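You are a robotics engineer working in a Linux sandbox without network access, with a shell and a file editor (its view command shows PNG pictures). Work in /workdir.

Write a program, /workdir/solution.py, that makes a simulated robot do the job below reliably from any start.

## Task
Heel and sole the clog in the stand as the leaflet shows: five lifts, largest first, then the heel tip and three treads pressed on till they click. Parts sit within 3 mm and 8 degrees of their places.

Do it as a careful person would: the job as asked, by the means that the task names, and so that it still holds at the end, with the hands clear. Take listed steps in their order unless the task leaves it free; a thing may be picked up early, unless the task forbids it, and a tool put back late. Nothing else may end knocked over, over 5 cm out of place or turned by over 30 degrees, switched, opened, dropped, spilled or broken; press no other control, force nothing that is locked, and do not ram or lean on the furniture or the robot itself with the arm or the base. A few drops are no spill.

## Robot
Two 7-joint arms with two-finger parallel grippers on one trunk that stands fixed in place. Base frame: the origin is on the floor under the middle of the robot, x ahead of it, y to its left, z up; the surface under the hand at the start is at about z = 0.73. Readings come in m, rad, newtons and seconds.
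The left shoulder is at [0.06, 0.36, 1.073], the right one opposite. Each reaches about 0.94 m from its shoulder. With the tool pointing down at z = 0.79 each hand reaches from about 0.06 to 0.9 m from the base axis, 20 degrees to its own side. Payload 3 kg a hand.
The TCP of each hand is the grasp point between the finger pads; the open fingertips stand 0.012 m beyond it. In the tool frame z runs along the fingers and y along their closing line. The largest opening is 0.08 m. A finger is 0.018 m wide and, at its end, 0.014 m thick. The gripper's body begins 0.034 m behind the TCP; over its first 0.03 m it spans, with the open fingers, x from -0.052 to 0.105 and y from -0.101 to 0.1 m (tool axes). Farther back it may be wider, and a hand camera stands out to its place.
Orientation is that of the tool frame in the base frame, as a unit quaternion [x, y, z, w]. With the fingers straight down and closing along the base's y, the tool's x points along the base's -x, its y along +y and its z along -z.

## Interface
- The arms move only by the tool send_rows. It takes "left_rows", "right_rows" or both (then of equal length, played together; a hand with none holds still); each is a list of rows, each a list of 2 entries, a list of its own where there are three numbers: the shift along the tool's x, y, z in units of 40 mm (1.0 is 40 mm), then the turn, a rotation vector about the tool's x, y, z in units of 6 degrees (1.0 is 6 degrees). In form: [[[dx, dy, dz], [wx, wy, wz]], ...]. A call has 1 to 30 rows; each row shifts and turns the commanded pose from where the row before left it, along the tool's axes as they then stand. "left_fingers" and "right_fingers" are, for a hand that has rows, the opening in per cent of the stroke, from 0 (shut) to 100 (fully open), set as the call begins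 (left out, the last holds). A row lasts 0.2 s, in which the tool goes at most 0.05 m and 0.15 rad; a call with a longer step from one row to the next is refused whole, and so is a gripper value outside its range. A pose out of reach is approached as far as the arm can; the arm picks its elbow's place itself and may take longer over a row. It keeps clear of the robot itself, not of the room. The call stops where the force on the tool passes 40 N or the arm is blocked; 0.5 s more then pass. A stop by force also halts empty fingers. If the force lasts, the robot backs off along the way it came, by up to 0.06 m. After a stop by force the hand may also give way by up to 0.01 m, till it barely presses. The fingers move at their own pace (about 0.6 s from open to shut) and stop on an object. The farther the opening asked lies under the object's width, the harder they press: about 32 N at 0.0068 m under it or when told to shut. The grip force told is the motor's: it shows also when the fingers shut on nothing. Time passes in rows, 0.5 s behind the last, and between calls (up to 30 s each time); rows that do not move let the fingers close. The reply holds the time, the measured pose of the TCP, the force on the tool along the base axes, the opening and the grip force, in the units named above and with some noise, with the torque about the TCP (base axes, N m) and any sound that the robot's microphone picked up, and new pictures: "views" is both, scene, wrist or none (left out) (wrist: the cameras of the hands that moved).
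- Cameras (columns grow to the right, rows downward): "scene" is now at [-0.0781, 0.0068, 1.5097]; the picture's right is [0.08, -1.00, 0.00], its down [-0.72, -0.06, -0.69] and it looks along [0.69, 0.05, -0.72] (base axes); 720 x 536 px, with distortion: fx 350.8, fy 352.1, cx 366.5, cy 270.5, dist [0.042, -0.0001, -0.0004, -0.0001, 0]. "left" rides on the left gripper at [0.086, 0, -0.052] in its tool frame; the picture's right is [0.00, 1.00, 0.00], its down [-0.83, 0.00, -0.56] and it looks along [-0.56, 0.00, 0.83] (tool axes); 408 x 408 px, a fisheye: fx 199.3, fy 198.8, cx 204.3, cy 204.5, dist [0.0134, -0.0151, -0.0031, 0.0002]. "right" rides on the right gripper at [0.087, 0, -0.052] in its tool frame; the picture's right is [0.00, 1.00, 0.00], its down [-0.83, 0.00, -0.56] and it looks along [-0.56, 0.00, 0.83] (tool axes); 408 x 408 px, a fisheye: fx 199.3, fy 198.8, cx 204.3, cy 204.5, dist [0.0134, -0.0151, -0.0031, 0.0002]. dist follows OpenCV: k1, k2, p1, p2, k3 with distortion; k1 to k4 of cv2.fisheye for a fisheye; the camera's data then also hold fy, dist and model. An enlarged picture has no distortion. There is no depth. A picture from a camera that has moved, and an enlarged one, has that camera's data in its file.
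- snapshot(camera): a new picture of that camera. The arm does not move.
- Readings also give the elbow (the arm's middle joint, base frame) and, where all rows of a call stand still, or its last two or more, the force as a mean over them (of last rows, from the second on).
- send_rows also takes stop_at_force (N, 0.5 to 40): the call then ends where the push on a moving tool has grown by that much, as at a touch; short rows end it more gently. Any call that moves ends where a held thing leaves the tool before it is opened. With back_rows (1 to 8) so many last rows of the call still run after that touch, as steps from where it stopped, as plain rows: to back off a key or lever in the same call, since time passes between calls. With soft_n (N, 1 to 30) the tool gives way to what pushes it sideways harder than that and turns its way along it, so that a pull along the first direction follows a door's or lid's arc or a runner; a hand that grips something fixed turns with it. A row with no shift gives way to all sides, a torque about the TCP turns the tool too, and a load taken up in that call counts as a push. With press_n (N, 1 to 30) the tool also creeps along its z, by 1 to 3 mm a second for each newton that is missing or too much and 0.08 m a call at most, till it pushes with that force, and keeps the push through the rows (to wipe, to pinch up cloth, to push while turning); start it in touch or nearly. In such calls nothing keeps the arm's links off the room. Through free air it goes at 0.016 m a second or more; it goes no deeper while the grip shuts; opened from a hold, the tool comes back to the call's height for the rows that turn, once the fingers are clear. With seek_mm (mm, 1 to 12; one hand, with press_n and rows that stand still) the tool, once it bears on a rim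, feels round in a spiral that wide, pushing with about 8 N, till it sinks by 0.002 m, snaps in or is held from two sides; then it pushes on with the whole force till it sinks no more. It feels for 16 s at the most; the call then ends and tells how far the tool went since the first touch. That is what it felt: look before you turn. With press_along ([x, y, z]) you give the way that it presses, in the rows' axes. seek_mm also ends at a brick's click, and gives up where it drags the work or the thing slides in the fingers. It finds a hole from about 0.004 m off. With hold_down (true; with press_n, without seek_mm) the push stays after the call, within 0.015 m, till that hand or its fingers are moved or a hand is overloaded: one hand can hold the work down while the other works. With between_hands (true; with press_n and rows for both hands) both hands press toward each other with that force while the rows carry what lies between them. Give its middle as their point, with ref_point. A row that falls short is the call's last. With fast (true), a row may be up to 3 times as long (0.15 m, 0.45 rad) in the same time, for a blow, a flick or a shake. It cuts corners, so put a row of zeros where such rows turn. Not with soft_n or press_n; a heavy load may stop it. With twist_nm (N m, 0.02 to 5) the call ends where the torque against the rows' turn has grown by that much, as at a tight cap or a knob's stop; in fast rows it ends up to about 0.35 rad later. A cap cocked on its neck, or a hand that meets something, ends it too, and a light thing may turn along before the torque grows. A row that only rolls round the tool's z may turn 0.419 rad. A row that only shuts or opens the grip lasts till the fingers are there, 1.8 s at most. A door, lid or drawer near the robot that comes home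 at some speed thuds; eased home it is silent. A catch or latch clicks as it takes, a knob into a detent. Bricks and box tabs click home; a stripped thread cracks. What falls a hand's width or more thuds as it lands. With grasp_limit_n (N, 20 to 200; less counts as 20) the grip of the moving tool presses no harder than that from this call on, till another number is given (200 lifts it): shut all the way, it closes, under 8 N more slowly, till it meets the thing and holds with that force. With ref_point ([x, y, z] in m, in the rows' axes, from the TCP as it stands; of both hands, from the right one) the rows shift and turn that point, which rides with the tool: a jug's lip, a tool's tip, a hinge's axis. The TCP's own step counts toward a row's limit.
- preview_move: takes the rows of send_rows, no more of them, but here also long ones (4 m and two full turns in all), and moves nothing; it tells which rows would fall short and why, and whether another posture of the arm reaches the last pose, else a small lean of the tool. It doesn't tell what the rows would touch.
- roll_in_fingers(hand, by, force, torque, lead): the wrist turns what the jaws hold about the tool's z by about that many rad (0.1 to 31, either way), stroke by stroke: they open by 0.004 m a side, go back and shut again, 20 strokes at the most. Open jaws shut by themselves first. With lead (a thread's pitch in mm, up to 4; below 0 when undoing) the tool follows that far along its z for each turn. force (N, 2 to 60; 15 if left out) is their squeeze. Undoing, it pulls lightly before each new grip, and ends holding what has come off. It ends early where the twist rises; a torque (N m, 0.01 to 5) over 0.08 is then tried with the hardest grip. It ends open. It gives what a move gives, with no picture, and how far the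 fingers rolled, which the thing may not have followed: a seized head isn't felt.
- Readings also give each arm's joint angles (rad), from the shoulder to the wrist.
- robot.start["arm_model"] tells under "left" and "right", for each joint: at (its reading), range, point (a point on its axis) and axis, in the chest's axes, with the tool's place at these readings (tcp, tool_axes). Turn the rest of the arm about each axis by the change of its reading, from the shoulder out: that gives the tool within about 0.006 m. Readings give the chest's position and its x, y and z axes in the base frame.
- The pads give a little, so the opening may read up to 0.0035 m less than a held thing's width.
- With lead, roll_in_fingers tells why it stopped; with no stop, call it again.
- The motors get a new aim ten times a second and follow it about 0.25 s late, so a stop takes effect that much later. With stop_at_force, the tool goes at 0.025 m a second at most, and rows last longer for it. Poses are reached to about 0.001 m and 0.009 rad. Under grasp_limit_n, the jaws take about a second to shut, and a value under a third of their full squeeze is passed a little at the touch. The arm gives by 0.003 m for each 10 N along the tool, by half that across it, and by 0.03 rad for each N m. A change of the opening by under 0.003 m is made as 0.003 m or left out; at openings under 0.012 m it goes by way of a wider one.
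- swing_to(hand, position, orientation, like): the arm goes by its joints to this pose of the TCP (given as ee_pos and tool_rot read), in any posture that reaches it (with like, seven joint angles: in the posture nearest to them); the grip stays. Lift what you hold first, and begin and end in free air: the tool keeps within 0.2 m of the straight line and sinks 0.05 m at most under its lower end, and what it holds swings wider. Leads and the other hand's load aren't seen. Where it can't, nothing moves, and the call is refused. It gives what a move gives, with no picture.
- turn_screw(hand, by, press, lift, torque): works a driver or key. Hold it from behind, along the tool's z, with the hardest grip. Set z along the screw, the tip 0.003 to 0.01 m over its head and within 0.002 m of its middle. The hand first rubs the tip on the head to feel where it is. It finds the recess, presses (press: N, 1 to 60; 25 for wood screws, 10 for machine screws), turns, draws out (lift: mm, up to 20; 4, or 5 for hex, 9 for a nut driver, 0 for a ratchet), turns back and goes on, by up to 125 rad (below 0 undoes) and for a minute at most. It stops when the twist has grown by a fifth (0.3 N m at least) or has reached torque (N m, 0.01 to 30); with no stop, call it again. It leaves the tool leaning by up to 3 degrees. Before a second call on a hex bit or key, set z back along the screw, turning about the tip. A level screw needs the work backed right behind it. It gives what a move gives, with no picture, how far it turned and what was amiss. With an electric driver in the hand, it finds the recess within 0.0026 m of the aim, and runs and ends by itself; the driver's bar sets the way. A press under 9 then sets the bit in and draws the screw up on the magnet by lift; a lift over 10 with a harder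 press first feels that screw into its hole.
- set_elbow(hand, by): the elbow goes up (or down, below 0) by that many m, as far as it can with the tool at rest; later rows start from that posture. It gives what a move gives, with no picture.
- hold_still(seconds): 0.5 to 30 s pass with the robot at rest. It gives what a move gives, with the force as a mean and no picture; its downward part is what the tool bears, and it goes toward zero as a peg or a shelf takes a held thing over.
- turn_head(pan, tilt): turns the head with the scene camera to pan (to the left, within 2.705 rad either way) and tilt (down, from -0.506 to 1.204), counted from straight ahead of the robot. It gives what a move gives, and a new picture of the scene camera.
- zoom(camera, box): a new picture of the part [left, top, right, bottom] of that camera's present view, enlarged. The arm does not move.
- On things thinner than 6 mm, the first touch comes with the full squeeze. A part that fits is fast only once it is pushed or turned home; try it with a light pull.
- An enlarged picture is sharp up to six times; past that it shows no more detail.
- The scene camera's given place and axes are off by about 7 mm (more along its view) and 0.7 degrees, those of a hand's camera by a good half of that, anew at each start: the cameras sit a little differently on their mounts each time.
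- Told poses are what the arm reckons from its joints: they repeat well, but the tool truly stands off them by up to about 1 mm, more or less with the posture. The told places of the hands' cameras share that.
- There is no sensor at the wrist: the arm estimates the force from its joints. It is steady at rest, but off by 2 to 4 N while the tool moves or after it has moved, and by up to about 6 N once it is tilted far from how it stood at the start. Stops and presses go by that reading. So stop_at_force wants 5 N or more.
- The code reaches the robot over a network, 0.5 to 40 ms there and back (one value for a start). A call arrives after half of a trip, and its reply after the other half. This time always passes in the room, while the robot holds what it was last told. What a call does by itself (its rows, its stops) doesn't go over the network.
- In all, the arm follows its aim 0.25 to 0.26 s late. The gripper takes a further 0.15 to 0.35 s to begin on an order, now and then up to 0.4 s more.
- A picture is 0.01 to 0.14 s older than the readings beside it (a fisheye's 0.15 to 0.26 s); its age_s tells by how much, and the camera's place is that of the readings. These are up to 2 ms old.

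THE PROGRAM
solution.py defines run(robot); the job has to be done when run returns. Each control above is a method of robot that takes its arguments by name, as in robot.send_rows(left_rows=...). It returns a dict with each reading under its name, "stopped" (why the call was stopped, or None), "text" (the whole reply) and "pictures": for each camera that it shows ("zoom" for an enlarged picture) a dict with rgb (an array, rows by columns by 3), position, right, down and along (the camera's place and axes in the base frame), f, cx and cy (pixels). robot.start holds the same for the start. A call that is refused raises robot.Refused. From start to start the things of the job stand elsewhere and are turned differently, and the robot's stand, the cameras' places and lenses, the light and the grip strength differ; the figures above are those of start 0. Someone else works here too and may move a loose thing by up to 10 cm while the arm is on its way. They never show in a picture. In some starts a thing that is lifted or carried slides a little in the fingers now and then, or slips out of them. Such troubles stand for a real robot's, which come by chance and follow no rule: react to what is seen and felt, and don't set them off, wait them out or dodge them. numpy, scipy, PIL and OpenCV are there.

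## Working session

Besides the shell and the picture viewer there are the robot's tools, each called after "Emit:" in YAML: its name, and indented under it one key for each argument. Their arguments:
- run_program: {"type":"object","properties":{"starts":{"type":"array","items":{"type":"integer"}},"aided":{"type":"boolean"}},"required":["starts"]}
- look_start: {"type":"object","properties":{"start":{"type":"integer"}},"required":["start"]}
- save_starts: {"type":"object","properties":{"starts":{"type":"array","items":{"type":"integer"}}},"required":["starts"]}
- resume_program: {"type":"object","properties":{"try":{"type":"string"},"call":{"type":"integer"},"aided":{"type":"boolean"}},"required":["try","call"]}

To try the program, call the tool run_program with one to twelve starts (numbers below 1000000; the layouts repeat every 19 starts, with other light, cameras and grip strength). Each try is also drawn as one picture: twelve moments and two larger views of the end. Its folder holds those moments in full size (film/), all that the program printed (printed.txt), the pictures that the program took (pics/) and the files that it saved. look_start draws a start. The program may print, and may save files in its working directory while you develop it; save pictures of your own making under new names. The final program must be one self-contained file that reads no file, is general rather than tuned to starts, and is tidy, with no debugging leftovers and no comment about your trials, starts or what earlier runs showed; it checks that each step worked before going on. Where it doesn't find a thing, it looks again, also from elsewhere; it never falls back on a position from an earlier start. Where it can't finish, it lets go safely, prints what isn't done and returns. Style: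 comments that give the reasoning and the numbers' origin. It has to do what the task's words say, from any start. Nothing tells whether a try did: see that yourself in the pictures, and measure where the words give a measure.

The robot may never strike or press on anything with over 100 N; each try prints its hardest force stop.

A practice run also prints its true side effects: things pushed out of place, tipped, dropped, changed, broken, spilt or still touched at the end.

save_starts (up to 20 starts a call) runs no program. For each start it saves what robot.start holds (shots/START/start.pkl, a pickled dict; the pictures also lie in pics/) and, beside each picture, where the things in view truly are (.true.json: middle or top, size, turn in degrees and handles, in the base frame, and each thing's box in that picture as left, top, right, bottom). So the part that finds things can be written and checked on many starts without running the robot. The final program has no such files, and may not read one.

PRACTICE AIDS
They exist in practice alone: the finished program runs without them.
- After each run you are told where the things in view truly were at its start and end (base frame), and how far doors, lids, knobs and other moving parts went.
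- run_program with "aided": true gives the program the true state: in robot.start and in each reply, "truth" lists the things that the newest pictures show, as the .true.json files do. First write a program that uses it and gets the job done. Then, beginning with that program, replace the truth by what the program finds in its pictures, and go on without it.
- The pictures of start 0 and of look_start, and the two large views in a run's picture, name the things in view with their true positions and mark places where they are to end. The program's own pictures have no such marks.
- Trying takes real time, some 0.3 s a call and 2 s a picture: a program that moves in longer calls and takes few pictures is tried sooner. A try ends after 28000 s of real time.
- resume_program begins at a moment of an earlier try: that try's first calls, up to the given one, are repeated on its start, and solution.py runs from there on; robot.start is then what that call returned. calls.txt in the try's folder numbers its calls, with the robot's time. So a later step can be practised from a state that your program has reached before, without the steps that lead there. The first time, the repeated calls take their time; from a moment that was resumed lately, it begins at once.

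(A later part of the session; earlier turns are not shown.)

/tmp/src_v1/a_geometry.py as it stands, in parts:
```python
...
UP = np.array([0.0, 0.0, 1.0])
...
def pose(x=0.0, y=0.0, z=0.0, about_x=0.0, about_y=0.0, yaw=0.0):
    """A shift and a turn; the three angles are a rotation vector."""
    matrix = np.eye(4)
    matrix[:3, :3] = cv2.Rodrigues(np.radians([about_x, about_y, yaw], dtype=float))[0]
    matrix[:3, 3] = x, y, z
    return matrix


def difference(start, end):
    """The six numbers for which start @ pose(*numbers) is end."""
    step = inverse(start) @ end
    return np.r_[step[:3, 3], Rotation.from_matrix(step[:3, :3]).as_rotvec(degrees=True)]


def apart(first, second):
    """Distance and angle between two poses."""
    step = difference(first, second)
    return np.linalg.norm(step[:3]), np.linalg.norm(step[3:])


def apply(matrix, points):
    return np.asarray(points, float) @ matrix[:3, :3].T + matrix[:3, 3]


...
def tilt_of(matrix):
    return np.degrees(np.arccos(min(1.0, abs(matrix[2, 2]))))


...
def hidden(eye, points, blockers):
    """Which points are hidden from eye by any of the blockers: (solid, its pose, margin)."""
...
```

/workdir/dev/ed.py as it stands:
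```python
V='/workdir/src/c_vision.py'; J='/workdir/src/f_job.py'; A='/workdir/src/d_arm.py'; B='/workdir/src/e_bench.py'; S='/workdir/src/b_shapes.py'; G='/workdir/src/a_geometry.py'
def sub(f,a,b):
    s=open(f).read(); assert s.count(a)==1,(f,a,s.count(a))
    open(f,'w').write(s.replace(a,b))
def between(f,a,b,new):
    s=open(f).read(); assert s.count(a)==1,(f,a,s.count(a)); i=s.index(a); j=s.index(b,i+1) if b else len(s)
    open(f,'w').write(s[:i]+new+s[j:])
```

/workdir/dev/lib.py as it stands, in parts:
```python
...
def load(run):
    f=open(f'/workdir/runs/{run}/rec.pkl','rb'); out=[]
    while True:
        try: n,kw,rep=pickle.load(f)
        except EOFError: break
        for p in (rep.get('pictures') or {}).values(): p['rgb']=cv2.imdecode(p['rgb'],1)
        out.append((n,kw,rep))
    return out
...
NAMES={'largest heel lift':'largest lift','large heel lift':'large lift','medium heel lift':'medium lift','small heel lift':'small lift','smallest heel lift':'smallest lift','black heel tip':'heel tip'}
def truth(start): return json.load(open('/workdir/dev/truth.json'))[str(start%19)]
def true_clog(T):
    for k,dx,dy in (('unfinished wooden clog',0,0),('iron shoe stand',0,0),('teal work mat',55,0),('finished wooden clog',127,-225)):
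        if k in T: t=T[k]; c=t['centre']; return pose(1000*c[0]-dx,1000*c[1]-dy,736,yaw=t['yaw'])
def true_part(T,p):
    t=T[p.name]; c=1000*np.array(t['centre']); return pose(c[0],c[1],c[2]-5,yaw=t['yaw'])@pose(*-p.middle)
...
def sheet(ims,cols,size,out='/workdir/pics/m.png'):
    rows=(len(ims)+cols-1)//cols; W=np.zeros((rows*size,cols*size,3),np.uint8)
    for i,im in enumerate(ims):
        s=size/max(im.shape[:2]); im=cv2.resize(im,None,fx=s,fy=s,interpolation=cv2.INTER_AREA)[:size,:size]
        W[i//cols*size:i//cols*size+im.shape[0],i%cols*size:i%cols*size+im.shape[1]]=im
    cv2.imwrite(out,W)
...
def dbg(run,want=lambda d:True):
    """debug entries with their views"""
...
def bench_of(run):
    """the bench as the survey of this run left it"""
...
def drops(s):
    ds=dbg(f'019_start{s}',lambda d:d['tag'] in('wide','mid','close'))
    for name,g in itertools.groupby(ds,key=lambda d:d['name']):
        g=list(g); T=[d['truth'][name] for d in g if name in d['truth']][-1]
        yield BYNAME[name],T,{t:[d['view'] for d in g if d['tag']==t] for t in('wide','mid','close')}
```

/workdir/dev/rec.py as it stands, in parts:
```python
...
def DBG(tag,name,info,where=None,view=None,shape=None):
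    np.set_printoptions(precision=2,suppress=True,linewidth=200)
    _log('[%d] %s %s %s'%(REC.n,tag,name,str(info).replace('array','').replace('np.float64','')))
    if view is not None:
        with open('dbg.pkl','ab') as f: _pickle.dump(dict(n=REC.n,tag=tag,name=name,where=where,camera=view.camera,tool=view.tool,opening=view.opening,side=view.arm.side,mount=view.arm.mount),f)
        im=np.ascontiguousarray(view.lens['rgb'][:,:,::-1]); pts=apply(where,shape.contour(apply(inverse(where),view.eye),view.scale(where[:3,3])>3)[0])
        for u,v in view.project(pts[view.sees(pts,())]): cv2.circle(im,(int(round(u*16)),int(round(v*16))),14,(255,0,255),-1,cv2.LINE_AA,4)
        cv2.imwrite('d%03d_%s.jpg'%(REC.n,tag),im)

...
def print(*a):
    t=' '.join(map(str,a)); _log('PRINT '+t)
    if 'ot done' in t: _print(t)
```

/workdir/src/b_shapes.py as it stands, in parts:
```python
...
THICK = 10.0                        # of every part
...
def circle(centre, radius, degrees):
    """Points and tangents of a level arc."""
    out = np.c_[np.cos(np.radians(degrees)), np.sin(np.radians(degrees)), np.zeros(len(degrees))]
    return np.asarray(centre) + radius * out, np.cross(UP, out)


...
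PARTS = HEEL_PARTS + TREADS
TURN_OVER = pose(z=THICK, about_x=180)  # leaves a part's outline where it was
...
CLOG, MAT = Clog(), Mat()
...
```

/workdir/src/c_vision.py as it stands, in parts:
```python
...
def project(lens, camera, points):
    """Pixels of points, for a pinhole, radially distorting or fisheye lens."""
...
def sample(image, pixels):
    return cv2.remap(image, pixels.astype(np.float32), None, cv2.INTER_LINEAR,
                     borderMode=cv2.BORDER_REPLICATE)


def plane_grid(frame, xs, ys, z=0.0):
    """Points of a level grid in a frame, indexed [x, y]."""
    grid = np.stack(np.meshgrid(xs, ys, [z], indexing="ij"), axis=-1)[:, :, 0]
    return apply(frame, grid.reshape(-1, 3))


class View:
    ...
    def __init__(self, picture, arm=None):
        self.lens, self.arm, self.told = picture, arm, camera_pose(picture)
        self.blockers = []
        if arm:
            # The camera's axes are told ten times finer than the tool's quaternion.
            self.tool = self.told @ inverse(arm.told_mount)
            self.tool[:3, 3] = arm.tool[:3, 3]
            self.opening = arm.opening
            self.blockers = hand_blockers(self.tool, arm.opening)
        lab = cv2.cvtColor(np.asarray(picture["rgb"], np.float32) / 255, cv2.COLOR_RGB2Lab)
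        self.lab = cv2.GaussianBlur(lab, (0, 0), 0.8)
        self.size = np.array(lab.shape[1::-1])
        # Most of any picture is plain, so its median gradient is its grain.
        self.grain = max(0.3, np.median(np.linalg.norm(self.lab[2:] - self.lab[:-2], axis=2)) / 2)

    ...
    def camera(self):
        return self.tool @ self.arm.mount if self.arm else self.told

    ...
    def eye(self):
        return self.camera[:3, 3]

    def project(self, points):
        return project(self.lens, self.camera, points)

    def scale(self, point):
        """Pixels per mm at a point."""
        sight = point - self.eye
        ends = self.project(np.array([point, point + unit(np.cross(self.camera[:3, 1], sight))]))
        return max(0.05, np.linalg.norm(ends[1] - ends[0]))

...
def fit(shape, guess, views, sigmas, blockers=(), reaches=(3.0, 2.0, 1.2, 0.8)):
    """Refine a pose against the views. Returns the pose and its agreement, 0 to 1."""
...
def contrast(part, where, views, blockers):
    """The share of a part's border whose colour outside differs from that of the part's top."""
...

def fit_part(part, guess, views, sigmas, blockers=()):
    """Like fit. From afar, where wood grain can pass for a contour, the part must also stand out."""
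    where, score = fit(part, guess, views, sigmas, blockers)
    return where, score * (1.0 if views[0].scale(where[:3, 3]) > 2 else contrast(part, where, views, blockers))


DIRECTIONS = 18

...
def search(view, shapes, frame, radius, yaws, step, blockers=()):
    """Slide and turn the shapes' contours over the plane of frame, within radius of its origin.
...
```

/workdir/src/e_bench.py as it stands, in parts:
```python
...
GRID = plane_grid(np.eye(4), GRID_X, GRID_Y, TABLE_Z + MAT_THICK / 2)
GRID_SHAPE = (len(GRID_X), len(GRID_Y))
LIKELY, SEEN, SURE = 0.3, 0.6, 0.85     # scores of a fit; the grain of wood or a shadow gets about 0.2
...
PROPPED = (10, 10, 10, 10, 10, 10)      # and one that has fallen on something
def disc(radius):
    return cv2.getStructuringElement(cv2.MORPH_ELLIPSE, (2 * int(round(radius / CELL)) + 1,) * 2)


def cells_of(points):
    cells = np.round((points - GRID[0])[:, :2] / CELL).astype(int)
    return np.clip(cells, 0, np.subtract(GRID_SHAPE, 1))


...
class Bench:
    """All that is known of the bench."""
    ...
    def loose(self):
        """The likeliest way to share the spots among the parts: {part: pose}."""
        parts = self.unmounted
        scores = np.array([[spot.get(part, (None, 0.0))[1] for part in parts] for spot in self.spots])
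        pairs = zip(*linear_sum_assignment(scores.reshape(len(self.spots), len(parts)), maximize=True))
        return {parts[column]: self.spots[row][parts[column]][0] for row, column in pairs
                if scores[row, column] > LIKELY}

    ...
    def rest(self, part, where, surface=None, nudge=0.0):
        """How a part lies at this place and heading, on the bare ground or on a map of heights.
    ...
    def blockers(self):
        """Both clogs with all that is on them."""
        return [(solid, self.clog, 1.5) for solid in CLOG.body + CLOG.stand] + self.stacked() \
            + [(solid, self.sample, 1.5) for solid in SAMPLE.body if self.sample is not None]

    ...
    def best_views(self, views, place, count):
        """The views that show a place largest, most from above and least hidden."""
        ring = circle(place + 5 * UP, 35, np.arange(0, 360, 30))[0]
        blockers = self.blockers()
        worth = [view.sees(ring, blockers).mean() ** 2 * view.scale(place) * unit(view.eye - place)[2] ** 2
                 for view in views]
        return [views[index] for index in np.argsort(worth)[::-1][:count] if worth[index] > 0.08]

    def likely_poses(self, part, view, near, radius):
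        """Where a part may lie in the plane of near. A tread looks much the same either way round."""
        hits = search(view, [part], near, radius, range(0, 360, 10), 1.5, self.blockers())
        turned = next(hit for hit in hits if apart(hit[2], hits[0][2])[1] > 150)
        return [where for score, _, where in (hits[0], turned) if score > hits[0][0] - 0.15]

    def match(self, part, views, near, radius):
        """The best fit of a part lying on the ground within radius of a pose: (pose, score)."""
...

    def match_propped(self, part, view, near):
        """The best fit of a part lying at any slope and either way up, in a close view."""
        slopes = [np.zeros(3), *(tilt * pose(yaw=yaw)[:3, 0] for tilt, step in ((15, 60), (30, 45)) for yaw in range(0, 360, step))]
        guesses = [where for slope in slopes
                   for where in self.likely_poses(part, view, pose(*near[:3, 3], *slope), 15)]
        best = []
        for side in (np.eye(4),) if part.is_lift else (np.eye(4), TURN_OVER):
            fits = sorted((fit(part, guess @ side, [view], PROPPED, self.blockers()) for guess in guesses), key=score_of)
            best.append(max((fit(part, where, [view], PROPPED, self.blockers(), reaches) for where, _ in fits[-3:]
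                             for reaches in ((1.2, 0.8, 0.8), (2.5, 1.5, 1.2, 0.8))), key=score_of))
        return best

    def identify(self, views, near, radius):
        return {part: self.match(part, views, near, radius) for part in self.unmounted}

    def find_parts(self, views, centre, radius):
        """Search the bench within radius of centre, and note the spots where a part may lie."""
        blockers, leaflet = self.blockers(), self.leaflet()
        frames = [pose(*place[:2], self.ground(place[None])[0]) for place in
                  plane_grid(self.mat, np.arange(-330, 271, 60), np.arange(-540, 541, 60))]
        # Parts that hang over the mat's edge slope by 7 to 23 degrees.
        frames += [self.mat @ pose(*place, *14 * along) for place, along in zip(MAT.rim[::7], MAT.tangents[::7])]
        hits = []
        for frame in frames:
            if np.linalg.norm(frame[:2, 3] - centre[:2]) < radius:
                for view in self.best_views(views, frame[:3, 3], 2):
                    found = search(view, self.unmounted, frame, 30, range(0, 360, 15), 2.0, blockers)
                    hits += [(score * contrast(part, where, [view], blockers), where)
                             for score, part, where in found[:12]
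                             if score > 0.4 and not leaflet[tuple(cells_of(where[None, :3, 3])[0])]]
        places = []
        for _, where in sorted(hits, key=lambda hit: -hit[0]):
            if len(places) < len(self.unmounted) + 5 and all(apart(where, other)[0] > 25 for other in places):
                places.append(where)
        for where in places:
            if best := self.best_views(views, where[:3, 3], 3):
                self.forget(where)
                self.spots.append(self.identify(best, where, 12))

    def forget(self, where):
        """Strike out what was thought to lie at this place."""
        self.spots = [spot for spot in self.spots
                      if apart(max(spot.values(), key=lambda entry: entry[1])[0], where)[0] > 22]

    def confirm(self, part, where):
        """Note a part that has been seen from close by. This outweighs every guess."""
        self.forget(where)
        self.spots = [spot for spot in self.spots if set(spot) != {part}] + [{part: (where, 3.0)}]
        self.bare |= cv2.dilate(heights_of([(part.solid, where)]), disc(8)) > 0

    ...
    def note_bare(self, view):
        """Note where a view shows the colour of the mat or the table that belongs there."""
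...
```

View /workdir/pics/m.png

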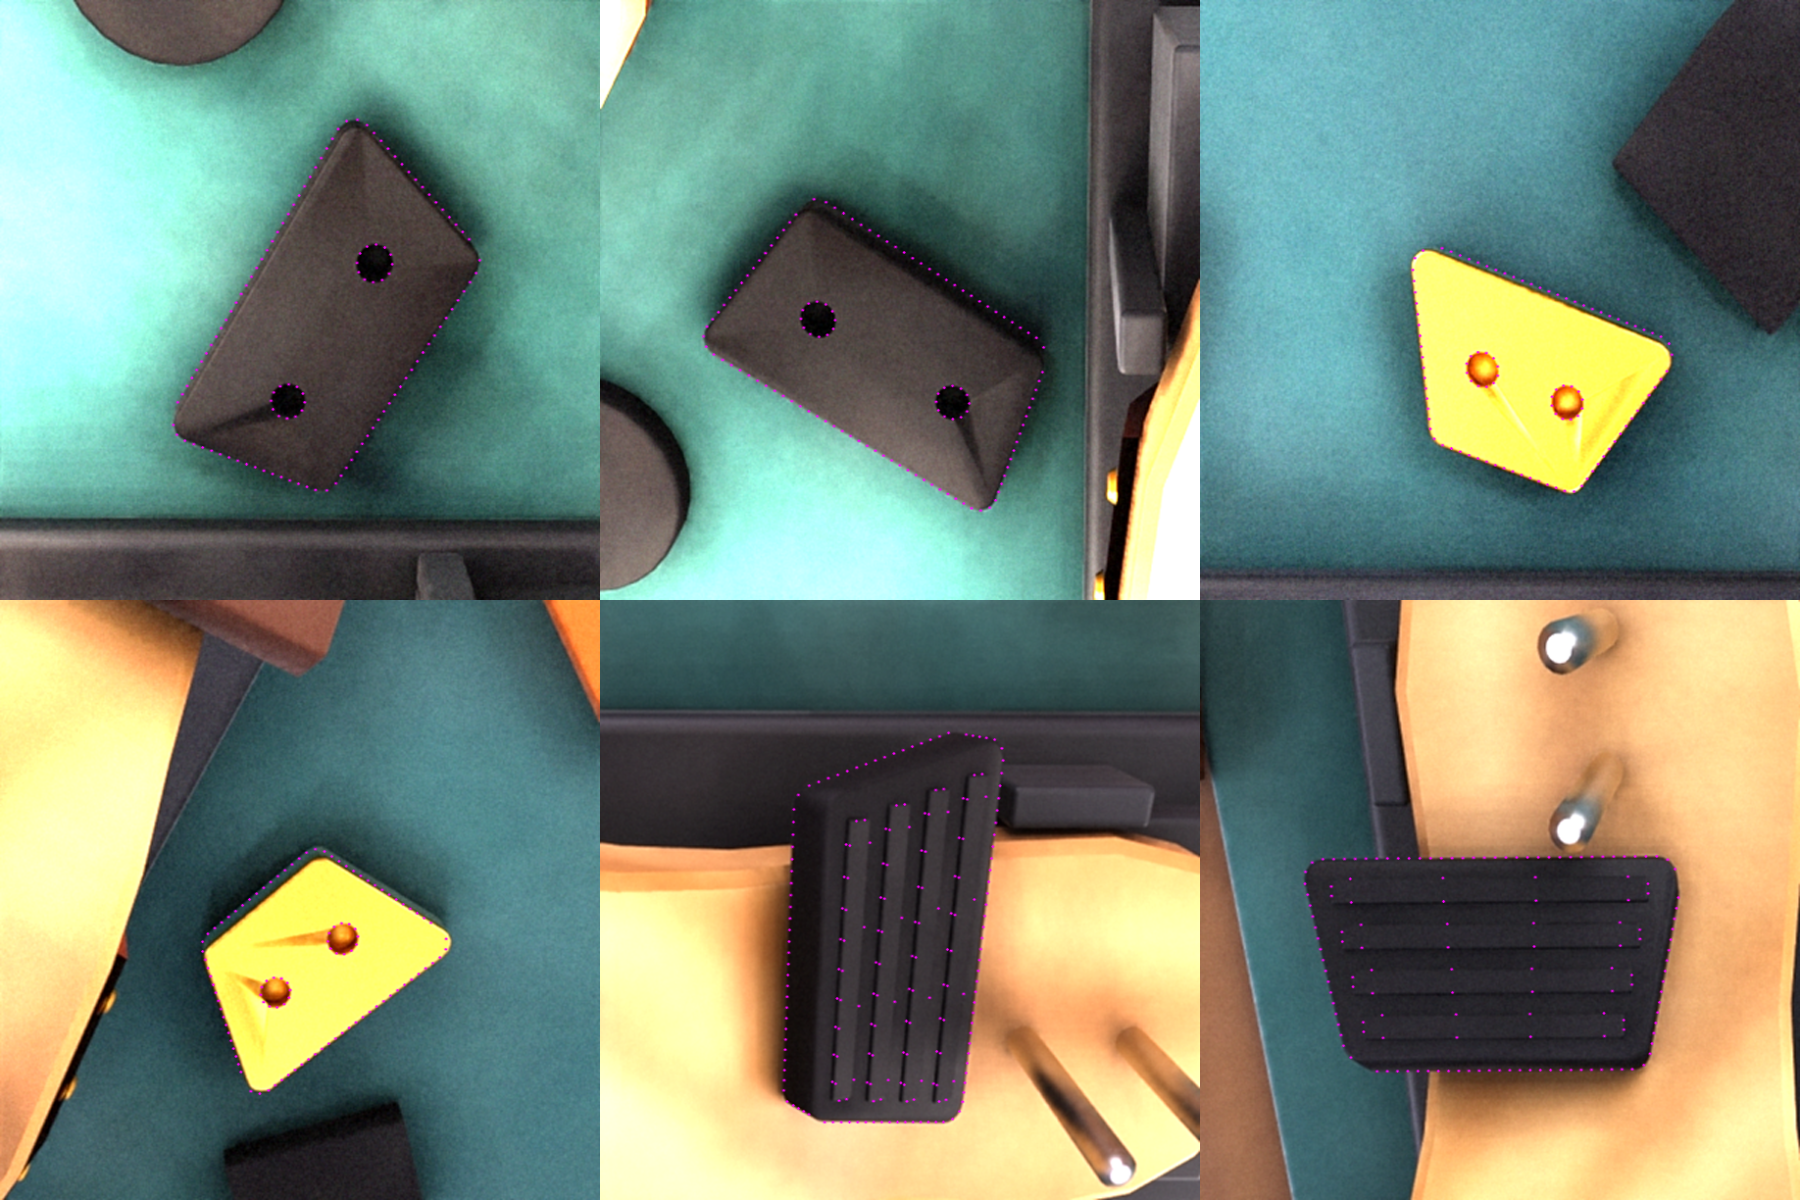

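```bash
cd /workdir; cat >> dev/lib.py <<'E'
def inspections(runs):
    for f in sorted(sum((glob.glob(f'/workdir/runs/{r}/dbg.pkl') for r in runs),[])):
        run=f.split('/')[-2]; s=int(run.split('start')[1]); T=truth(s); c=true_clog(T)
        for d in dbg(run,lambda d:d['tag']=='inspect'):
            b=Bench(); b.clog=c; b.mat=pose(*(c[:3,3]+[55,0,0])); v=d['view']
            b.mounted=[] if run.startswith('019') else PARTS[:PARTS.index(d['part'])]
            ray=v.camera[:3,2]; z=d['where'][2,3]+5; at=v.eye+ray*(z-v.eye[2])/ray[2]; near=pose(*at[:2],z-5)
            true=None
            for p in b.unmounted:
                if p.name in d['truth'] and np.linalg.norm(1000*np.array(d['truth'][p.name]['centre'])-at)<14: true=p
            yield run,d,b,near,true
E
cat > dev/t25.py <<'E'
import sys; sys.path.insert(0,'/workdir/dev')
from lib import *
ims=[]
for run,d,b,near,true in inspections(['01[6-9]*']):
    if true is None:
        im=cv2.imread(f"/workdir/runs/{run}/d{d['n']:03d}_inspect.jpg"); cv2.putText(im,f"{run[1:3]}s{run[9:]} {d['n']} {d['name']}",(5,25),0,.8,(0,255,255),2); ims.append(im)
print(len(ims)); sheet(ims,6,300)
E
python3 dev/t25.py
```

```text
288
```

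```bash
cd /workdir; python3 - <<'E'
import sys; sys.path.insert(0,'/workdir/dev')
from ed import *
sub('/workdir/dev/lib.py',"ray=v.camera[:3,2];","ray=v.camera[:3,:3]@[(204-v.lens['cx'])/v.lens['f'],(204-v.lens['cy'])/v.lens['f'],1];")
E
python3 dev/t25.py
```

```text
77
```

View /workdir/pics/m.png

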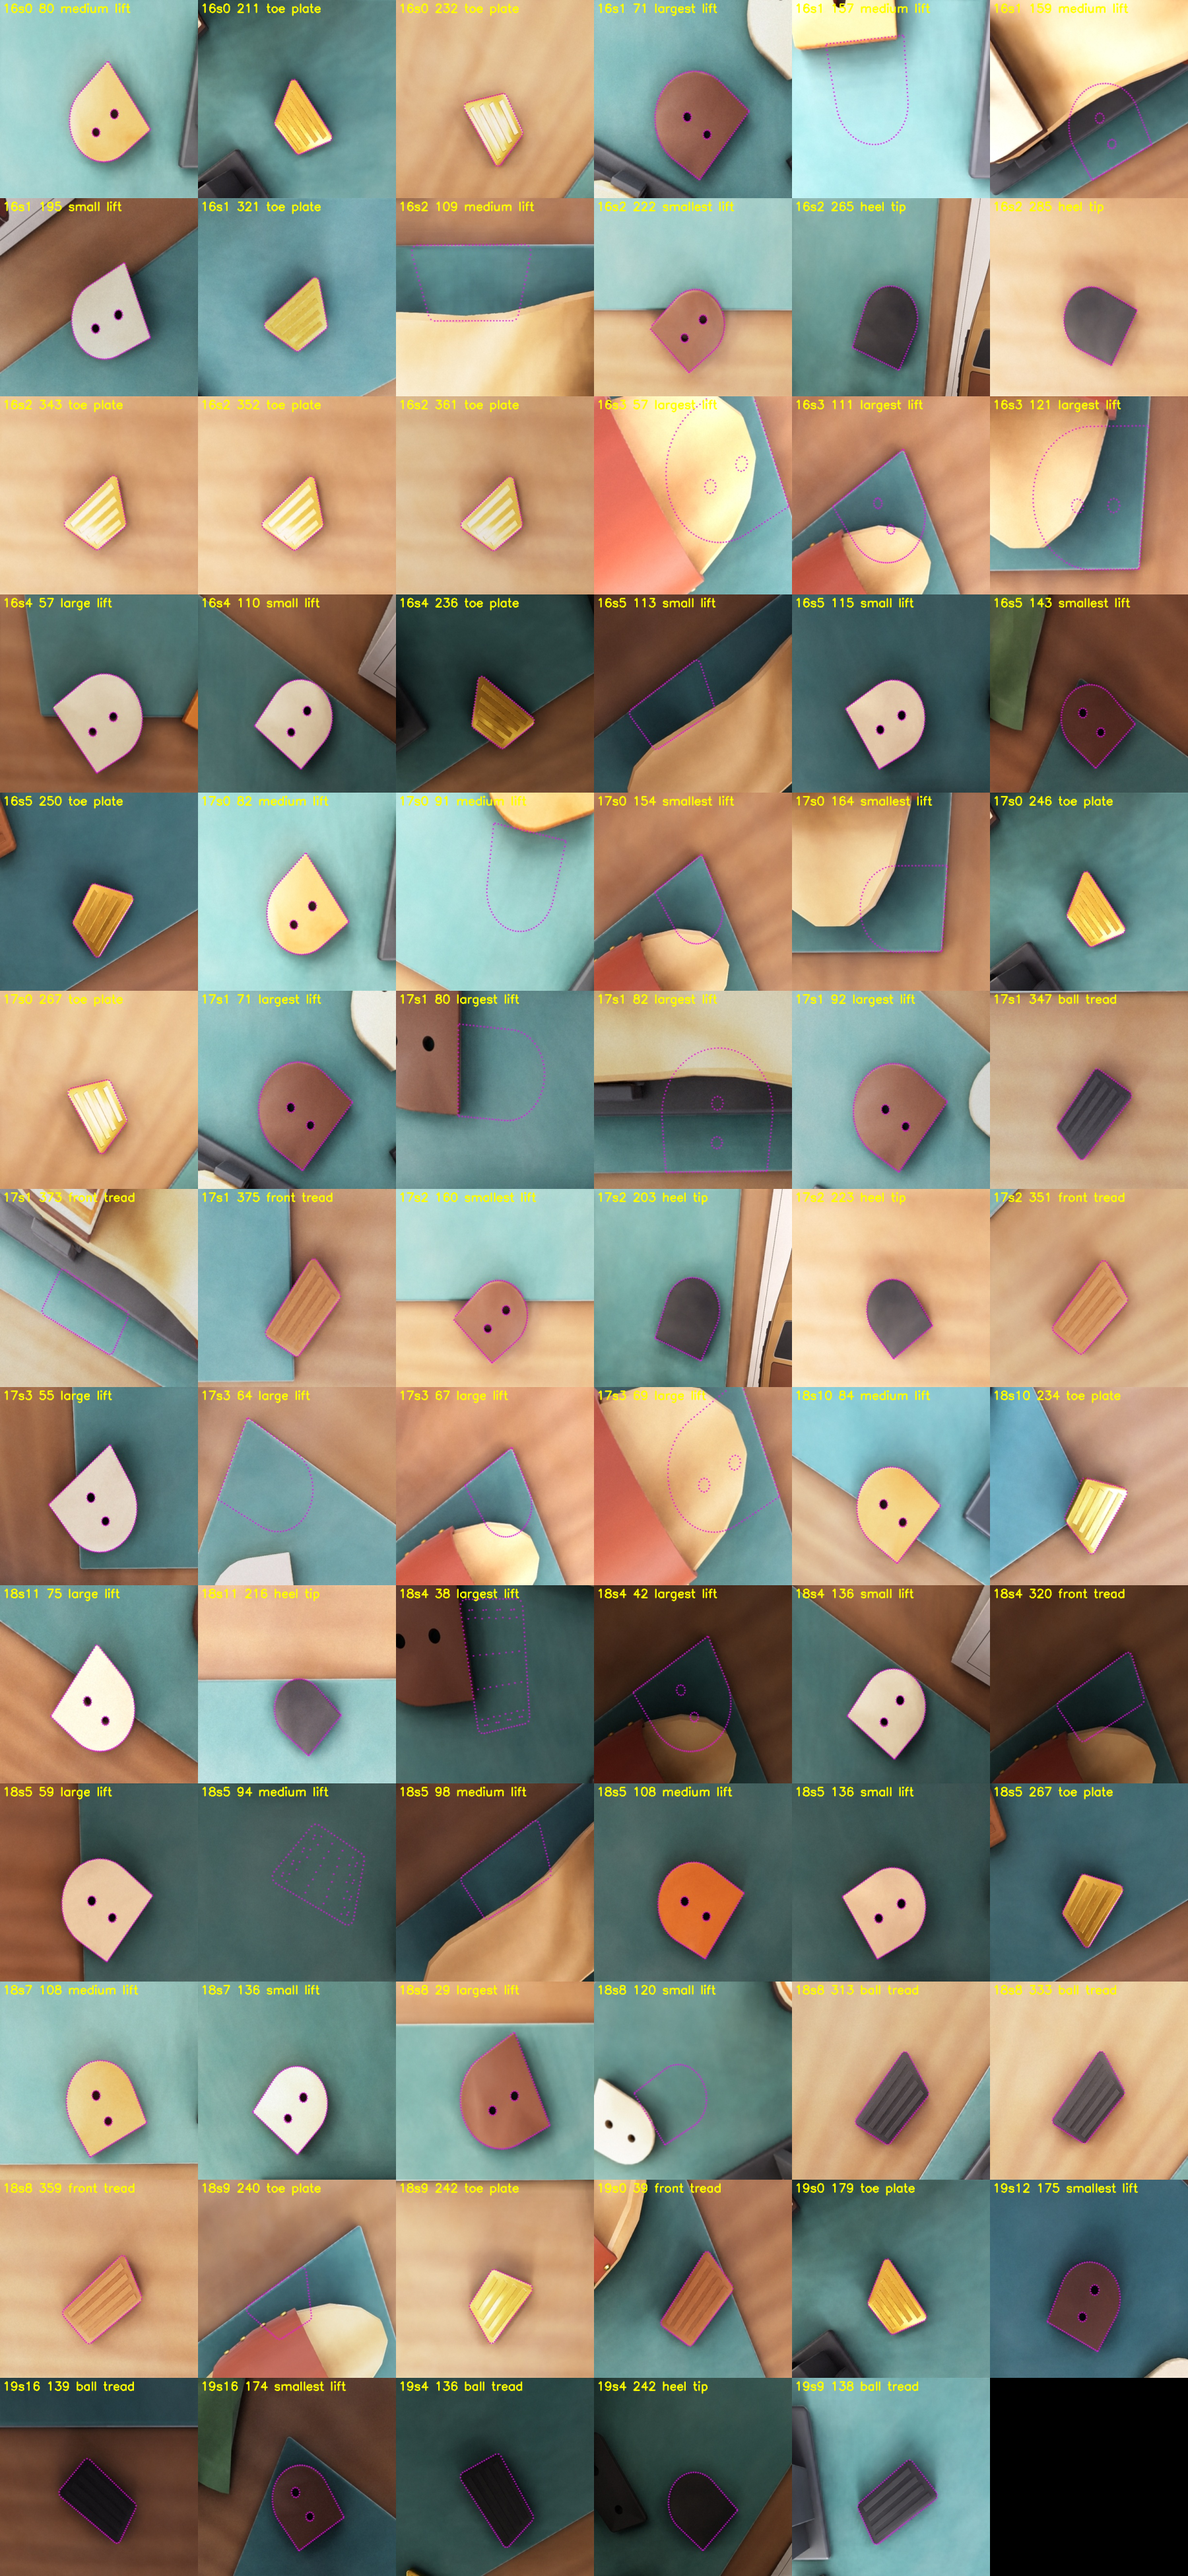

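```bash
cd /workdir; cat > /tmp/p.py <<'E'
import sys; sys.path.insert(0,'/workdir/dev')
from ed import *
between('/workdir/dev/lib.py',"            ray=v.camera","            yield run","""            near=pose(*d['where'][:3,3]); true=None; b.sample=SAMPLES[s%19] if s%19 in SAMPLES else None
            for p in b.unmounted:
                if p.name in d['truth'] and np.linalg.norm(1000*np.array(d['truth'][p.name]['centre'])-near[:3,3])<14: true=p
""")
sub('/workdir/dev/lib.py',"def inspections(","""SAMPLES={int(k):pose(*(1000*np.array(T['finished wooden clog']['centre'][:2])),736,yaw=T['finished wooden clog']['yaw']) for k,T in json.load(open('/workdir/dev/truth.json')).items() if 'finished wooden clog' in T}
def inspections(""")
between(V,'def fit_part(','DIRECTIONS = 18','''def fit_part(part, guess, views, sigmas, blockers, **options):
    """Like fit, for a part that may not be there at all."""
    where, score = fit(part, guess, views, sigmas, blockers, **options)
    if views[0].scale(where[:3, 3]) < 2:        # from afar, the grain of wood can pass for a contour
        score *= contrast(part, where, views, blockers)
    # The rest of an outline that is partly hidden may be the mat's edge or a clog's.
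    top = apply(where, part.rim + (part.height if where[2, 2] > 0 else 0) * UP)
    veiled = np.mean([hidden(view.eye, top, blockers) for view in views])
    return where, score * (1 - 0.7 * veiled)


def sockets_show(part, where, view):
    """Whether the upturned face of a part has its sockets, which are darker than the face beside them."""
    height = THICK if where[2, 2] > 0 else 0
    shades = []
    for x, y in part.sockets:
        inward = -1 if y > 0 else 1
        discs = [circle((x, y + aside * inward, height), 1.8, np.arange(0, 360, 30))[0] for aside in (0, 6.5)]
        socket, face = (np.median(sample(view.lab, view.project(apply(where, points))[None])[0, :, 0]) for points in discs)
        shades.append(socket / (face + 1e-6))
    return max(shades)


''')
E
python3 /tmp/p.py; python3 - <<'E'
import sys; sys.path.insert(0,'/workdir/dev')
from lib import *
b,arms,views,_=bench_of('019_start0'); print(difference(b.sample,SAMPLES[0]))
ref={**pickle.load(open('/tmp/ref_0.pkl','rb')),**pickle.load(open('/tmp/ref_9.pkl','rb'))}
up=[]
for run,d,b,near,true in inspections(['01[6-9]*']):
    if true and not true.is_lift: up.append((round(float(sockets_show(true,d['where'],d['view'])),2),true.name))
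print(len(up),sorted(up)[:12])
dn=[]
for s in (0,4,9,12,16):
    b,arms,views,_=bench_of(f'019_start{s}')
    for part,T,V in drops(s):
        if part.is_lift: continue
        w=ref[s,part.name]
        for v in b.best_views(V['close'],w[:3,3],3):
            w2,sc=fit(part,w,[v],PROPPED,b.blockers()); dn.append((T.get('tilt',0)>90,round(float(sockets_show(part,w2,v)),2),part.name,round(sc,2)))
print(sorted(x for x in dn if x[0])[-10:]); print(sorted(x for x in dn if not x[0])[:6])
E
```

```text
[-0.14  1.34  1.04 -0.07 -0.09  0.13]
125 [(0.95, 'heel tip'), (0.95, 'heel tip'), (0.96, 'heel tip'), (0.97, 'toe plate'), (0.98, 'ball tread'), (0.98, 'heel tip'), (0.99, 'ball tread'), (0.99, 'front tread'), (0.99, 'heel tip'), (0.99, 'heel tip'), (0.99, 'heel tip'), (0.99, 'toe plate')]
[(True, 0.19, 'ball tread', 0.85), (True, 0.19, 'front tread', 0.98), (True, 0.2, 'ball tread', 1.0), (True, 0.25, 'front tread', 1.0), (True, 0.26, 'ball tread', 0.97), (True, 0.26, 'heel tip', 0.98), (True, 0.34, 'toe plate', 0.61), (True, 0.34, 'toe plate', 0.98), (True, 0.47, 'toe plate', 0.73), (True, 0.73, 'front tread', 0.8)]
[(False, 0.9, 'toe plate', 0.66), (False, 0.96, 'ball tread', 0.92), (False, 0.98, 'toe plate', 0.75), (False, 0.98, 'toe plate', 0.9), (False, 0.99, 'ball tread', 0.85), (False, 0.99, 'front tread', 0.92)]
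```

```bash
cd /workdir; cat > /tmp/p.py <<'E'
import sys; sys.path.insert(0,'/workdir/dev')
from ed import *
between(V,'def fit_part(','DIRECTIONS = 18','''def sockets_show(part, where, view):
    """Whether the upturned face of a part has its sockets. They are under half as light as the face."""
    height = THICK if where[2, 2] > 0 else 0
    shades = []
    for x, y in part.sockets:
        rings = [circle((x, y - np.copysign(aside, y), height), 1.8, np.arange(0, 360, 30))[0] for aside in (0, 6.5)]
        shades.append([np.median(sample(view.lab, view.project(apply(where, ring))[None])[0, :, 0]) for ring in rings])
    return all(socket < 0.75 * face for socket, face in shades)


def fit_part(part, guess, views, sigmas, blockers, **options):
    """Like fit, for a part that may not be there at all, or not that way up."""
    where, score = fit(part, guess, views, sigmas, blockers, **options)
    if not views[0].enlarged:                   # from afar, the grain of wood can pass for a contour
        score *= contrast(part, where, views, blockers)
    elif not part.is_lift and sockets_show(part, where, views[0]) != (where[2, 2] < 0):
        score /= 2
    # The rest of an outline that is partly hidden may be the mat's edge or a clog's.
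    top = apply(where, part.rim + (part.height if where[2, 2] > 0 else 0) * UP)
    veiled = np.mean([hidden(view.eye, top, blockers) for view in views])
    return where, score * (1 - 0.7 * veiled)


''')
sub(V,'''        self.blockers = []
''','''        self.enlarged = picture.get("model") not in ("fisheye", "radial")
        self.blockers = []
''')
between(B,'    def match_propped(','    def forget','''    def match_propped(self, part, view, near):
        """The best fit, in a close view, of a part that lies at any slope and either way up."""
        slopes = [tilt * pose(yaw=yaw)[:3, 0] for tilt, step in ((0, 360), (15, 60), (30, 45)) for yaw in range(0, 360, step)]
        guesses = [where for slope in slopes for where in self.likely_poses(part, view, pose(*near[:3, 3], *slope), 15)]
        fits, blockers = [], self.blockers()
        for side in (np.eye(4),) if part.is_lift else (np.eye(4), TURN_OVER):
            rough = sorted((fit(part, guess @ side, [view], PROPPED, blockers) for guess in guesses), key=score_of)
            for (where, _), reaches in itertools.product(rough[-3:], ((1.2, 0.8, 0.8), (2.5, 1.5, 1.2, 0.8))):
                where, score = fit_part(part, where, [view], PROPPED, blockers, reaches=reaches)
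                # Set nearer or farther, the next size of lift looks much the same.
                off = abs(apply(where, THICK / 2 * UP)[2] - apply(near, THICK / 2 * UP)[2])
                fits.append((where, score - 0.05 - 0.015 * max(0.0, off - 4)))
        return max(fits, key=score_of)

    def identify(self, views, near, radius):
        """How well each part fits what lies at a place: {part: (pose, score)}."""
        fits = {part: self.match(part, views, near, radius) for part in self.unmounted}
        if views[0].enlarged and max(map(score_of, fits.values())) < SURE:
            fits = {part: max(fits[part], self.match_propped(part, views[0], near), key=score_of) for part in fits}
        return fits

    def likely_places(self, parts, views, frames, reach):
        """Where one of the parts may lie within reach of one of the frames, best first."""
        blockers, leaflet, hits = self.blockers(), self.leaflet(), []
        for frame in frames:
            for view in self.best_views(views, frame[:3, 3], 2):
                found = search(view, parts, frame, reach, range(0, 360, 15), 2.0, blockers)
                hits += [(score * contrast(part, where, [view], blockers), where)
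                         for score, part, where in found[:len(parts) + 3]
                         if score > 0.4 and not leaflet[tuple(cells_of(where[None, :3, 3])[0])]]
        return [where for _, where in sorted(hits, key=lambda hit: -hit[0])]

    def find_parts(self, views, centre, radius):
        """Search the ground within radius of centre, and note the spots where a part may lie."""
        frames = [pose(*place[:2], self.ground(place[None])[0]) for place in
                  plane_grid(self.mat, np.arange(-330, 271, 60), np.arange(-540, 541, 60))]
        # Parts that hang over the mat's edge slope by 7 to 23 degrees.
        frames += [self.mat @ pose(*place, *14 * along) for place, along in zip(MAT.rim[::7], MAT.tangents[::7])]
        frames = [frame for frame in frames if np.linalg.norm(frame[:2, 3] - centre[:2]) < radius]
        places = []
        for where in self.likely_places(self.unmounted, views, frames, 30):
            if len(places) < len(self.unmounted) + 5 and all(apart(where, other)[0] > 25 for other in places):
                places.append(where)
        for where in places:
            if best := self.best_views(views, where[:3, 3], 3):
                self.forget(where)
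                self.spots.append(self.identify(best, where, 12))

    def find_fallen(self, part, views, centre, radius):
        """Note the spots where a part may lie on top of something: a clog, the stand, another part."""
        ground, surface = self.ground(GRID).reshape(GRID_SHAPE), self.surface(without=part)
        near_things = (cv2.dilate(surface, disc(22)) > 0)[::6, ::6]
        places = GRID.reshape(*GRID_SHAPE, 3)[::6, ::6][near_things]
        frames = [self.rest(part, pose(*place), np.maximum(ground, surface)) for place in places
                  if np.linalg.norm(place[:2] - centre[:2]) < radius]
        fits = [fit_part(part, where, best, PROPPED, self.blockers())
                for where in self.likely_places([part], views, [frame for frame in frames if tilt_of(frame) < 45], 12)[:60]
                if (best := self.best_views(views, where[:3, 3], 3))]
        noted = []
        for where, score in sorted(fits, key=score_of, reverse=True):
            if len(noted) < 3 and all(apart(where, other)[0] > 25 for other in noted):
                noted.append(where)
                self.spots.append({part: (where, score)})

''')
E
python3 /tmp/p.py; cat > dev/t26.py <<'E'
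import sys; sys.path.insert(0,'/workdir/dev')
from lib import *
ref={**pickle.load(open('/tmp/ref_0.pkl','rb')),**pickle.load(open('/tmp/ref_9.pkl','rb'))}
for s in map(int,sys.argv[1:]):
    b,arms,views,_=bench_of(f'019_start{s}'); T0=truth(s)
    for part,T,V in drops(s):
        c=1000*np.array(T['centre']); tilt=T.get('tilt',0); R=ref[s,part.name]
        b.forget(true_part(T0,part)); t=time.time()
        at=np.mean([v.eye for v in V['wide']],axis=0)
        for v in V['wide']: b.note_bare(v)
        b.find_parts(V['wide'],at,190); t1=time.time()-t; n=len(b.spots); b.find_fallen(part,V['wide'],at,190); t2=time.time()-t-t1
        mid=lambda w:apply(w,part.middle+5*UP)
        fall=[(round(sp[part][1],2),round(np.linalg.norm(mid(sp[part][0])-c))) for sp in b.spots[n:]]
        log=[]
        while part in b.loose:
            w=b.loose[part]; sc=next(sp[part][1] for sp in b.spots if part in sp and sp[part][0] is w); off=np.linalg.norm(mid(w)-c)
            log.append((round(sc,2),round(off)))
            b.forget(w)
            if off<18:
                v=b.best_views(V['close'],c,1)[0]; f=b.identify([v],w,12); top=sorted(f,key=lambda p:-f[p][1])
                W=f[top[0]][0]; log.append(([(p.name,round(f[p][1],2)) for p in top[:2]],'OK' if top[0] is part and f[part][1]>SEEN and (part.is_lift or (W[2,2]<0)==(tilt>90)) else 'BAD',(mid(W)-c).round(1).tolist(),round(tilt_of(W))))
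                break
        else: log.append('MISSED')
        b.confirm(part,R)
        print(s,part.name,tilt,'fallen',fall,'|',log,round(t1),round(t2),flush=True)
E
export OMP_NUM_THREADS=1 OPENBLAS_NUM_THREADS=1; (python3 dev/t26.py 0 4 > /tmp/a.txt 2>&1 &  python3 dev/t26.py 9 12 16 > /tmp/b.txt 2>&1; wait); cat /tmp/a.txt /tmp/b.txt | sed 's/np.float64//g'
```

```text
Still running in the background as job /tmp/bash_jobs.1000/3b480f823b0c (pid 5021).
```

```bash
cat /tmp/bash_jobs.1000/3b480f823b0c/stdout | sed "s/'//g"; cd /workdir; grep -h " shut " runs/01[6-9]*/log.txt | awk '{print $NF, $3,$4}' | sort -n | head -5
```

```text
0 front tread 37 fallen [((0.65), 230), ((0.65), 2), ((0.37), 154)] | [((0.65), 230), ((0.65), 2), ([(front tread, (0.88)), (ball tread, (0.65))], OK, [-0.0, -1.3, -0.7], 39)] 19 11
0 medium lift 167 fallen [((0.9), 1), ((0.69), 149), ((0.68), 205)] | [((0.9), 1), ([(medium lift, (0.95)), (large lift, (0.6))], OK, [0.2, -0.9, -0.5], 12)] 21 10
0 ball tread 6 fallen [((0.45), 136), ((0.35), 208), ((0.3), 136)] | [((0.89), 1), ([(ball tread, (0.92)), (front tread, (0.64))], OK, [0.9, 0.4, -1.1], 7)] 20 10
0 smallest lift 0 fallen [((0.63), 85), ((0.41), 146)] | [((0.89), 1), ([(smallest lift, (1.0)), (small lift, (0.46))], OK, [-0.1, -1.0, -1.1], 0)] 19 12
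0 toe plate 12 fallen [((0.68), 1), ((0.44), 203), ((0.39), 189)] | [((0.68), 1), ([(toe plate, (0.83)), (medium lift, (0.53))], OK, [-1.4, 0.2, -1.4], 15)] 19 9
0 heel tip 159 fallen [((0.88), 2), ((0.48), 55), ((0.45), 154)] | [((0.88), 2), ([(heel tip, (0.95)), (smallest lift, (0.49))], OK, [-1.5, -0.8, -0.8], 20)] 21 14
4 largest lift 18 fallen [((0.71), 1), ((0.58), 168), ((0.32), 76)] | [((0.71), 1), ([(largest lift, (0.93)), (large lift, (0.57))], OK, [0.9, 1.0, -1.3], 21)] 17 10
4 front tread 18 fallen [((0.78), 156), ((0.63), 1), ((0.32), 210)] | [((0.78), 156), ((0.63), 1), ([(front tread, (0.86)), (ball tread, (0.71))], OK, [-0.6, 0.9, 0.3], 20)] 20 9
4 medium lift 180 fallen [((0.83), 2), ((0.56), 192), ((0.4), 55)] | [((0.83), 2), ([(medium lift, (1.0)), (large lift, (0.51))], OK, [-0.0, -0.9, -0.2], 1)] 22 10
4 ball tread 180 fallen [((0.61), 153), ((0.37), 186), ((0.31), 136)] | [((0.61), 153), ((0.57), 1), ([(ball tread, (0.52)), (front tread, (0.31))], BAD, [-0.9, -1.8, 0.1], 0)] 18 10
4 smallest lift 180 fallen [((0.69), 141), ((0.53), 181)] | [((0.87), 2), ([(smallest lift, (0.99)), (medium lift, (0.37))], OK, [-0.6, -1.9, -1.4], 1)] 20 12
4 toe plate 0 fallen [((0.44), 108), ((0.41), 196), ((0.28), 243)] | [((0.59), 1), ([(toe plate, (0.89)), (ball tread, (0.5))], OK, [2.0, -0.0, -2.7], 2)] 18 9
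4 heel tip 171 fallen [((0.9), 3), ((0.8), 176), ((0.41), 261)] | [((0.9), 3), ([(heel tip, (0.95)), (smallest lift, (0.66))], OK, [1.4, -0.8, -0.1], 8)] 16 11
9 largest lift 180 fallen [((0.7), 3), ((0.29), 206), ((0.22), 226)] | [((0.7), 3), ([(largest lift, (0.87)), (large lift, (0.43))], OK, [-0.3, -1.1, 0.1], 1)] 20 11
9 front tread 172 fallen [((0.79), 106), ((0.36), 63), ((0.33), 202)] | [((0.79), 106), ((0.72), 1), ([(front tread, (0.95)), (ball tread, (0.51))], OK, [0.5, 0.8, -0.7], 8)] 22 8
9 medium lift 10 fallen [((0.93), 2), ((0.71), 162), ((0.4), 108)] | [((0.93), 2), ([(medium lift, (0.95)), (largest lift, (0.57))], OK, [1.7, -0.5, 1.6], 10)] 21 11
9 ball tread 180 fallen [((0.53), 187), ((0.38), 156), ((0.36), 196)] | [((0.67), 1), ([(ball tread, (0.67)), (heel tip, (0.48))], OK, [-0.9, 0.2, -1.2], 1)] 20 11
9 smallest lift 180 fallen [((0.86), 1), ((0.77), 59), ((0.44), 132)] | [((0.86), 1), ([(smallest lift, (0.97)), (small lift, (0.49))], OK, [1.0, -0.9, 0.0], 0)] 21 12
9 toe plate 11 fallen [((0.72), 2), ((0.57), 54), ((0.34), 208)] | [((0.72), 2), ([(toe plate, (0.84)), (ball tread, (0.45))], OK, [0.3, 0.7, -2.2], 11)] 21 10
9 heel tip 31 fallen [((0.72), 204), ((0.52), 182), ((0.39), 122)] | [((0.72), 204), ((0.52), 182), ((0.39), 122), MISSED] 21 11
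12 largest lift 27 fallen [((0.84), 1), ((0.28), 216), ((0.17), 145)] | [((0.84), 1), ([(largest lift, (0.91)), (large lift, (0.65))], OK, [0.5, -0.7, -0.6], 28)] 16 10
12 front tread 0 fallen [((0.52), 1), ((0.14), 49), ((0.14), 139)] | [((0.52), 1), ([(front tread, (0.89)), (ball tread, (0.68))], OK, [-0.4, 0.3, -1.3], 1)] 12 9
12 medium lift 180 fallen [((0.56), 104), ((0.25), 211), ((0.19), 108)] | [((0.79), 1), ([(medium lift, (0.98)), (large lift, (0.51))], OK, [-1.9, -0.5, -0.6], 1)] 16 8
12 ball tread 172 fallen [((0.37), 218), ((0.21), 231), ((0.18), 145)] | [((0.46), 1), ([(ball tread, (0.9)), (front tread, (0.43))], OK, [-0.5, 0.5, -0.2], 8)] 13 8
12 smallest lift 0 fallen [((0.65), 63), ((0.49), 105), ((0.4), 159)] | [((0.65), 63), ((0.49), 105), ((0.89), 2), ([(smallest lift, (0.91)), (large lift, (0.4))], OK, [1.3, 0.7, 0.8], 0)] 17 9
12 toe plate 180 fallen [((0.88), 4), ((0.29), 83), ((0.25), 89)] | [((0.88), 4), ([(toe plate, (0.67)), (heel tip, (0.49))], OK, [-1.4, -1.4, -0.5], 0)] 15 10
16 largest lift 90 fallen [((0.52), 49), ((0.22), 161), ((0.12), 359)] | [((0.52), 49), MISSED] 17 10
16 front tread 180 fallen [((0.41), 127), ((0.31), 152), ((0.31), 186)] | [((0.84), 2), ([(front tread, (0.94)), (heel tip, (0.52))], OK, [-1.6, -0.9, -0.9], 1)] 19 10
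16 medium lift 7 fallen [((0.56), 229), ((0.26), 232), ((0.12), 217)] | [((0.83), 1), ([(medium lift, (0.99)), (large lift, (0.52))], OK, [1.4, 1.1, -0.8], 8)] 16 10
16 ball tread 27 fallen [((0.79), 134), ((0.63), 1), ((0.39), 91)] | [((0.79), 134), ((0.63), 1), ([(ball tread, (0.69)), (front tread, (0.59))], OK, [0.5, 0.4, -0.5], 28)] 16 12
16 smallest lift 180 fallen [((0.73), 204), ((0.45), 84), ((0.35), 137)] | [((0.73), 204), ((0.66), 1), ([(smallest lift, (0.77)), (heel tip, (0.68))], OK, [2.9, 2.4, -5.8], 5)] 14 10
16 toe plate 0 fallen [((0.29), 143), ((0.28), 137), ((0.26), 108)] | [((0.45), 5), ([(front tread, (0.76)), (toe plate, (0.61))], BAD, [17.2, 7.1, -11.3], 1)] 17 9
16 heel tip 151 fallen [((0.91), 0), ((0.66), 39), ((0.61), 119)] | [((0.91), 0), ([(heel tip, (0.91)), (smallest lift, (0.64))], OK, [0.7, 0.9, -0.3], 30)] 16 11
27.5 ball tread
27.799999999999997 ball tread
27.900000000000002 ball tread
27.900000000000002 ball tread
27.900000000000002 ball tread
```

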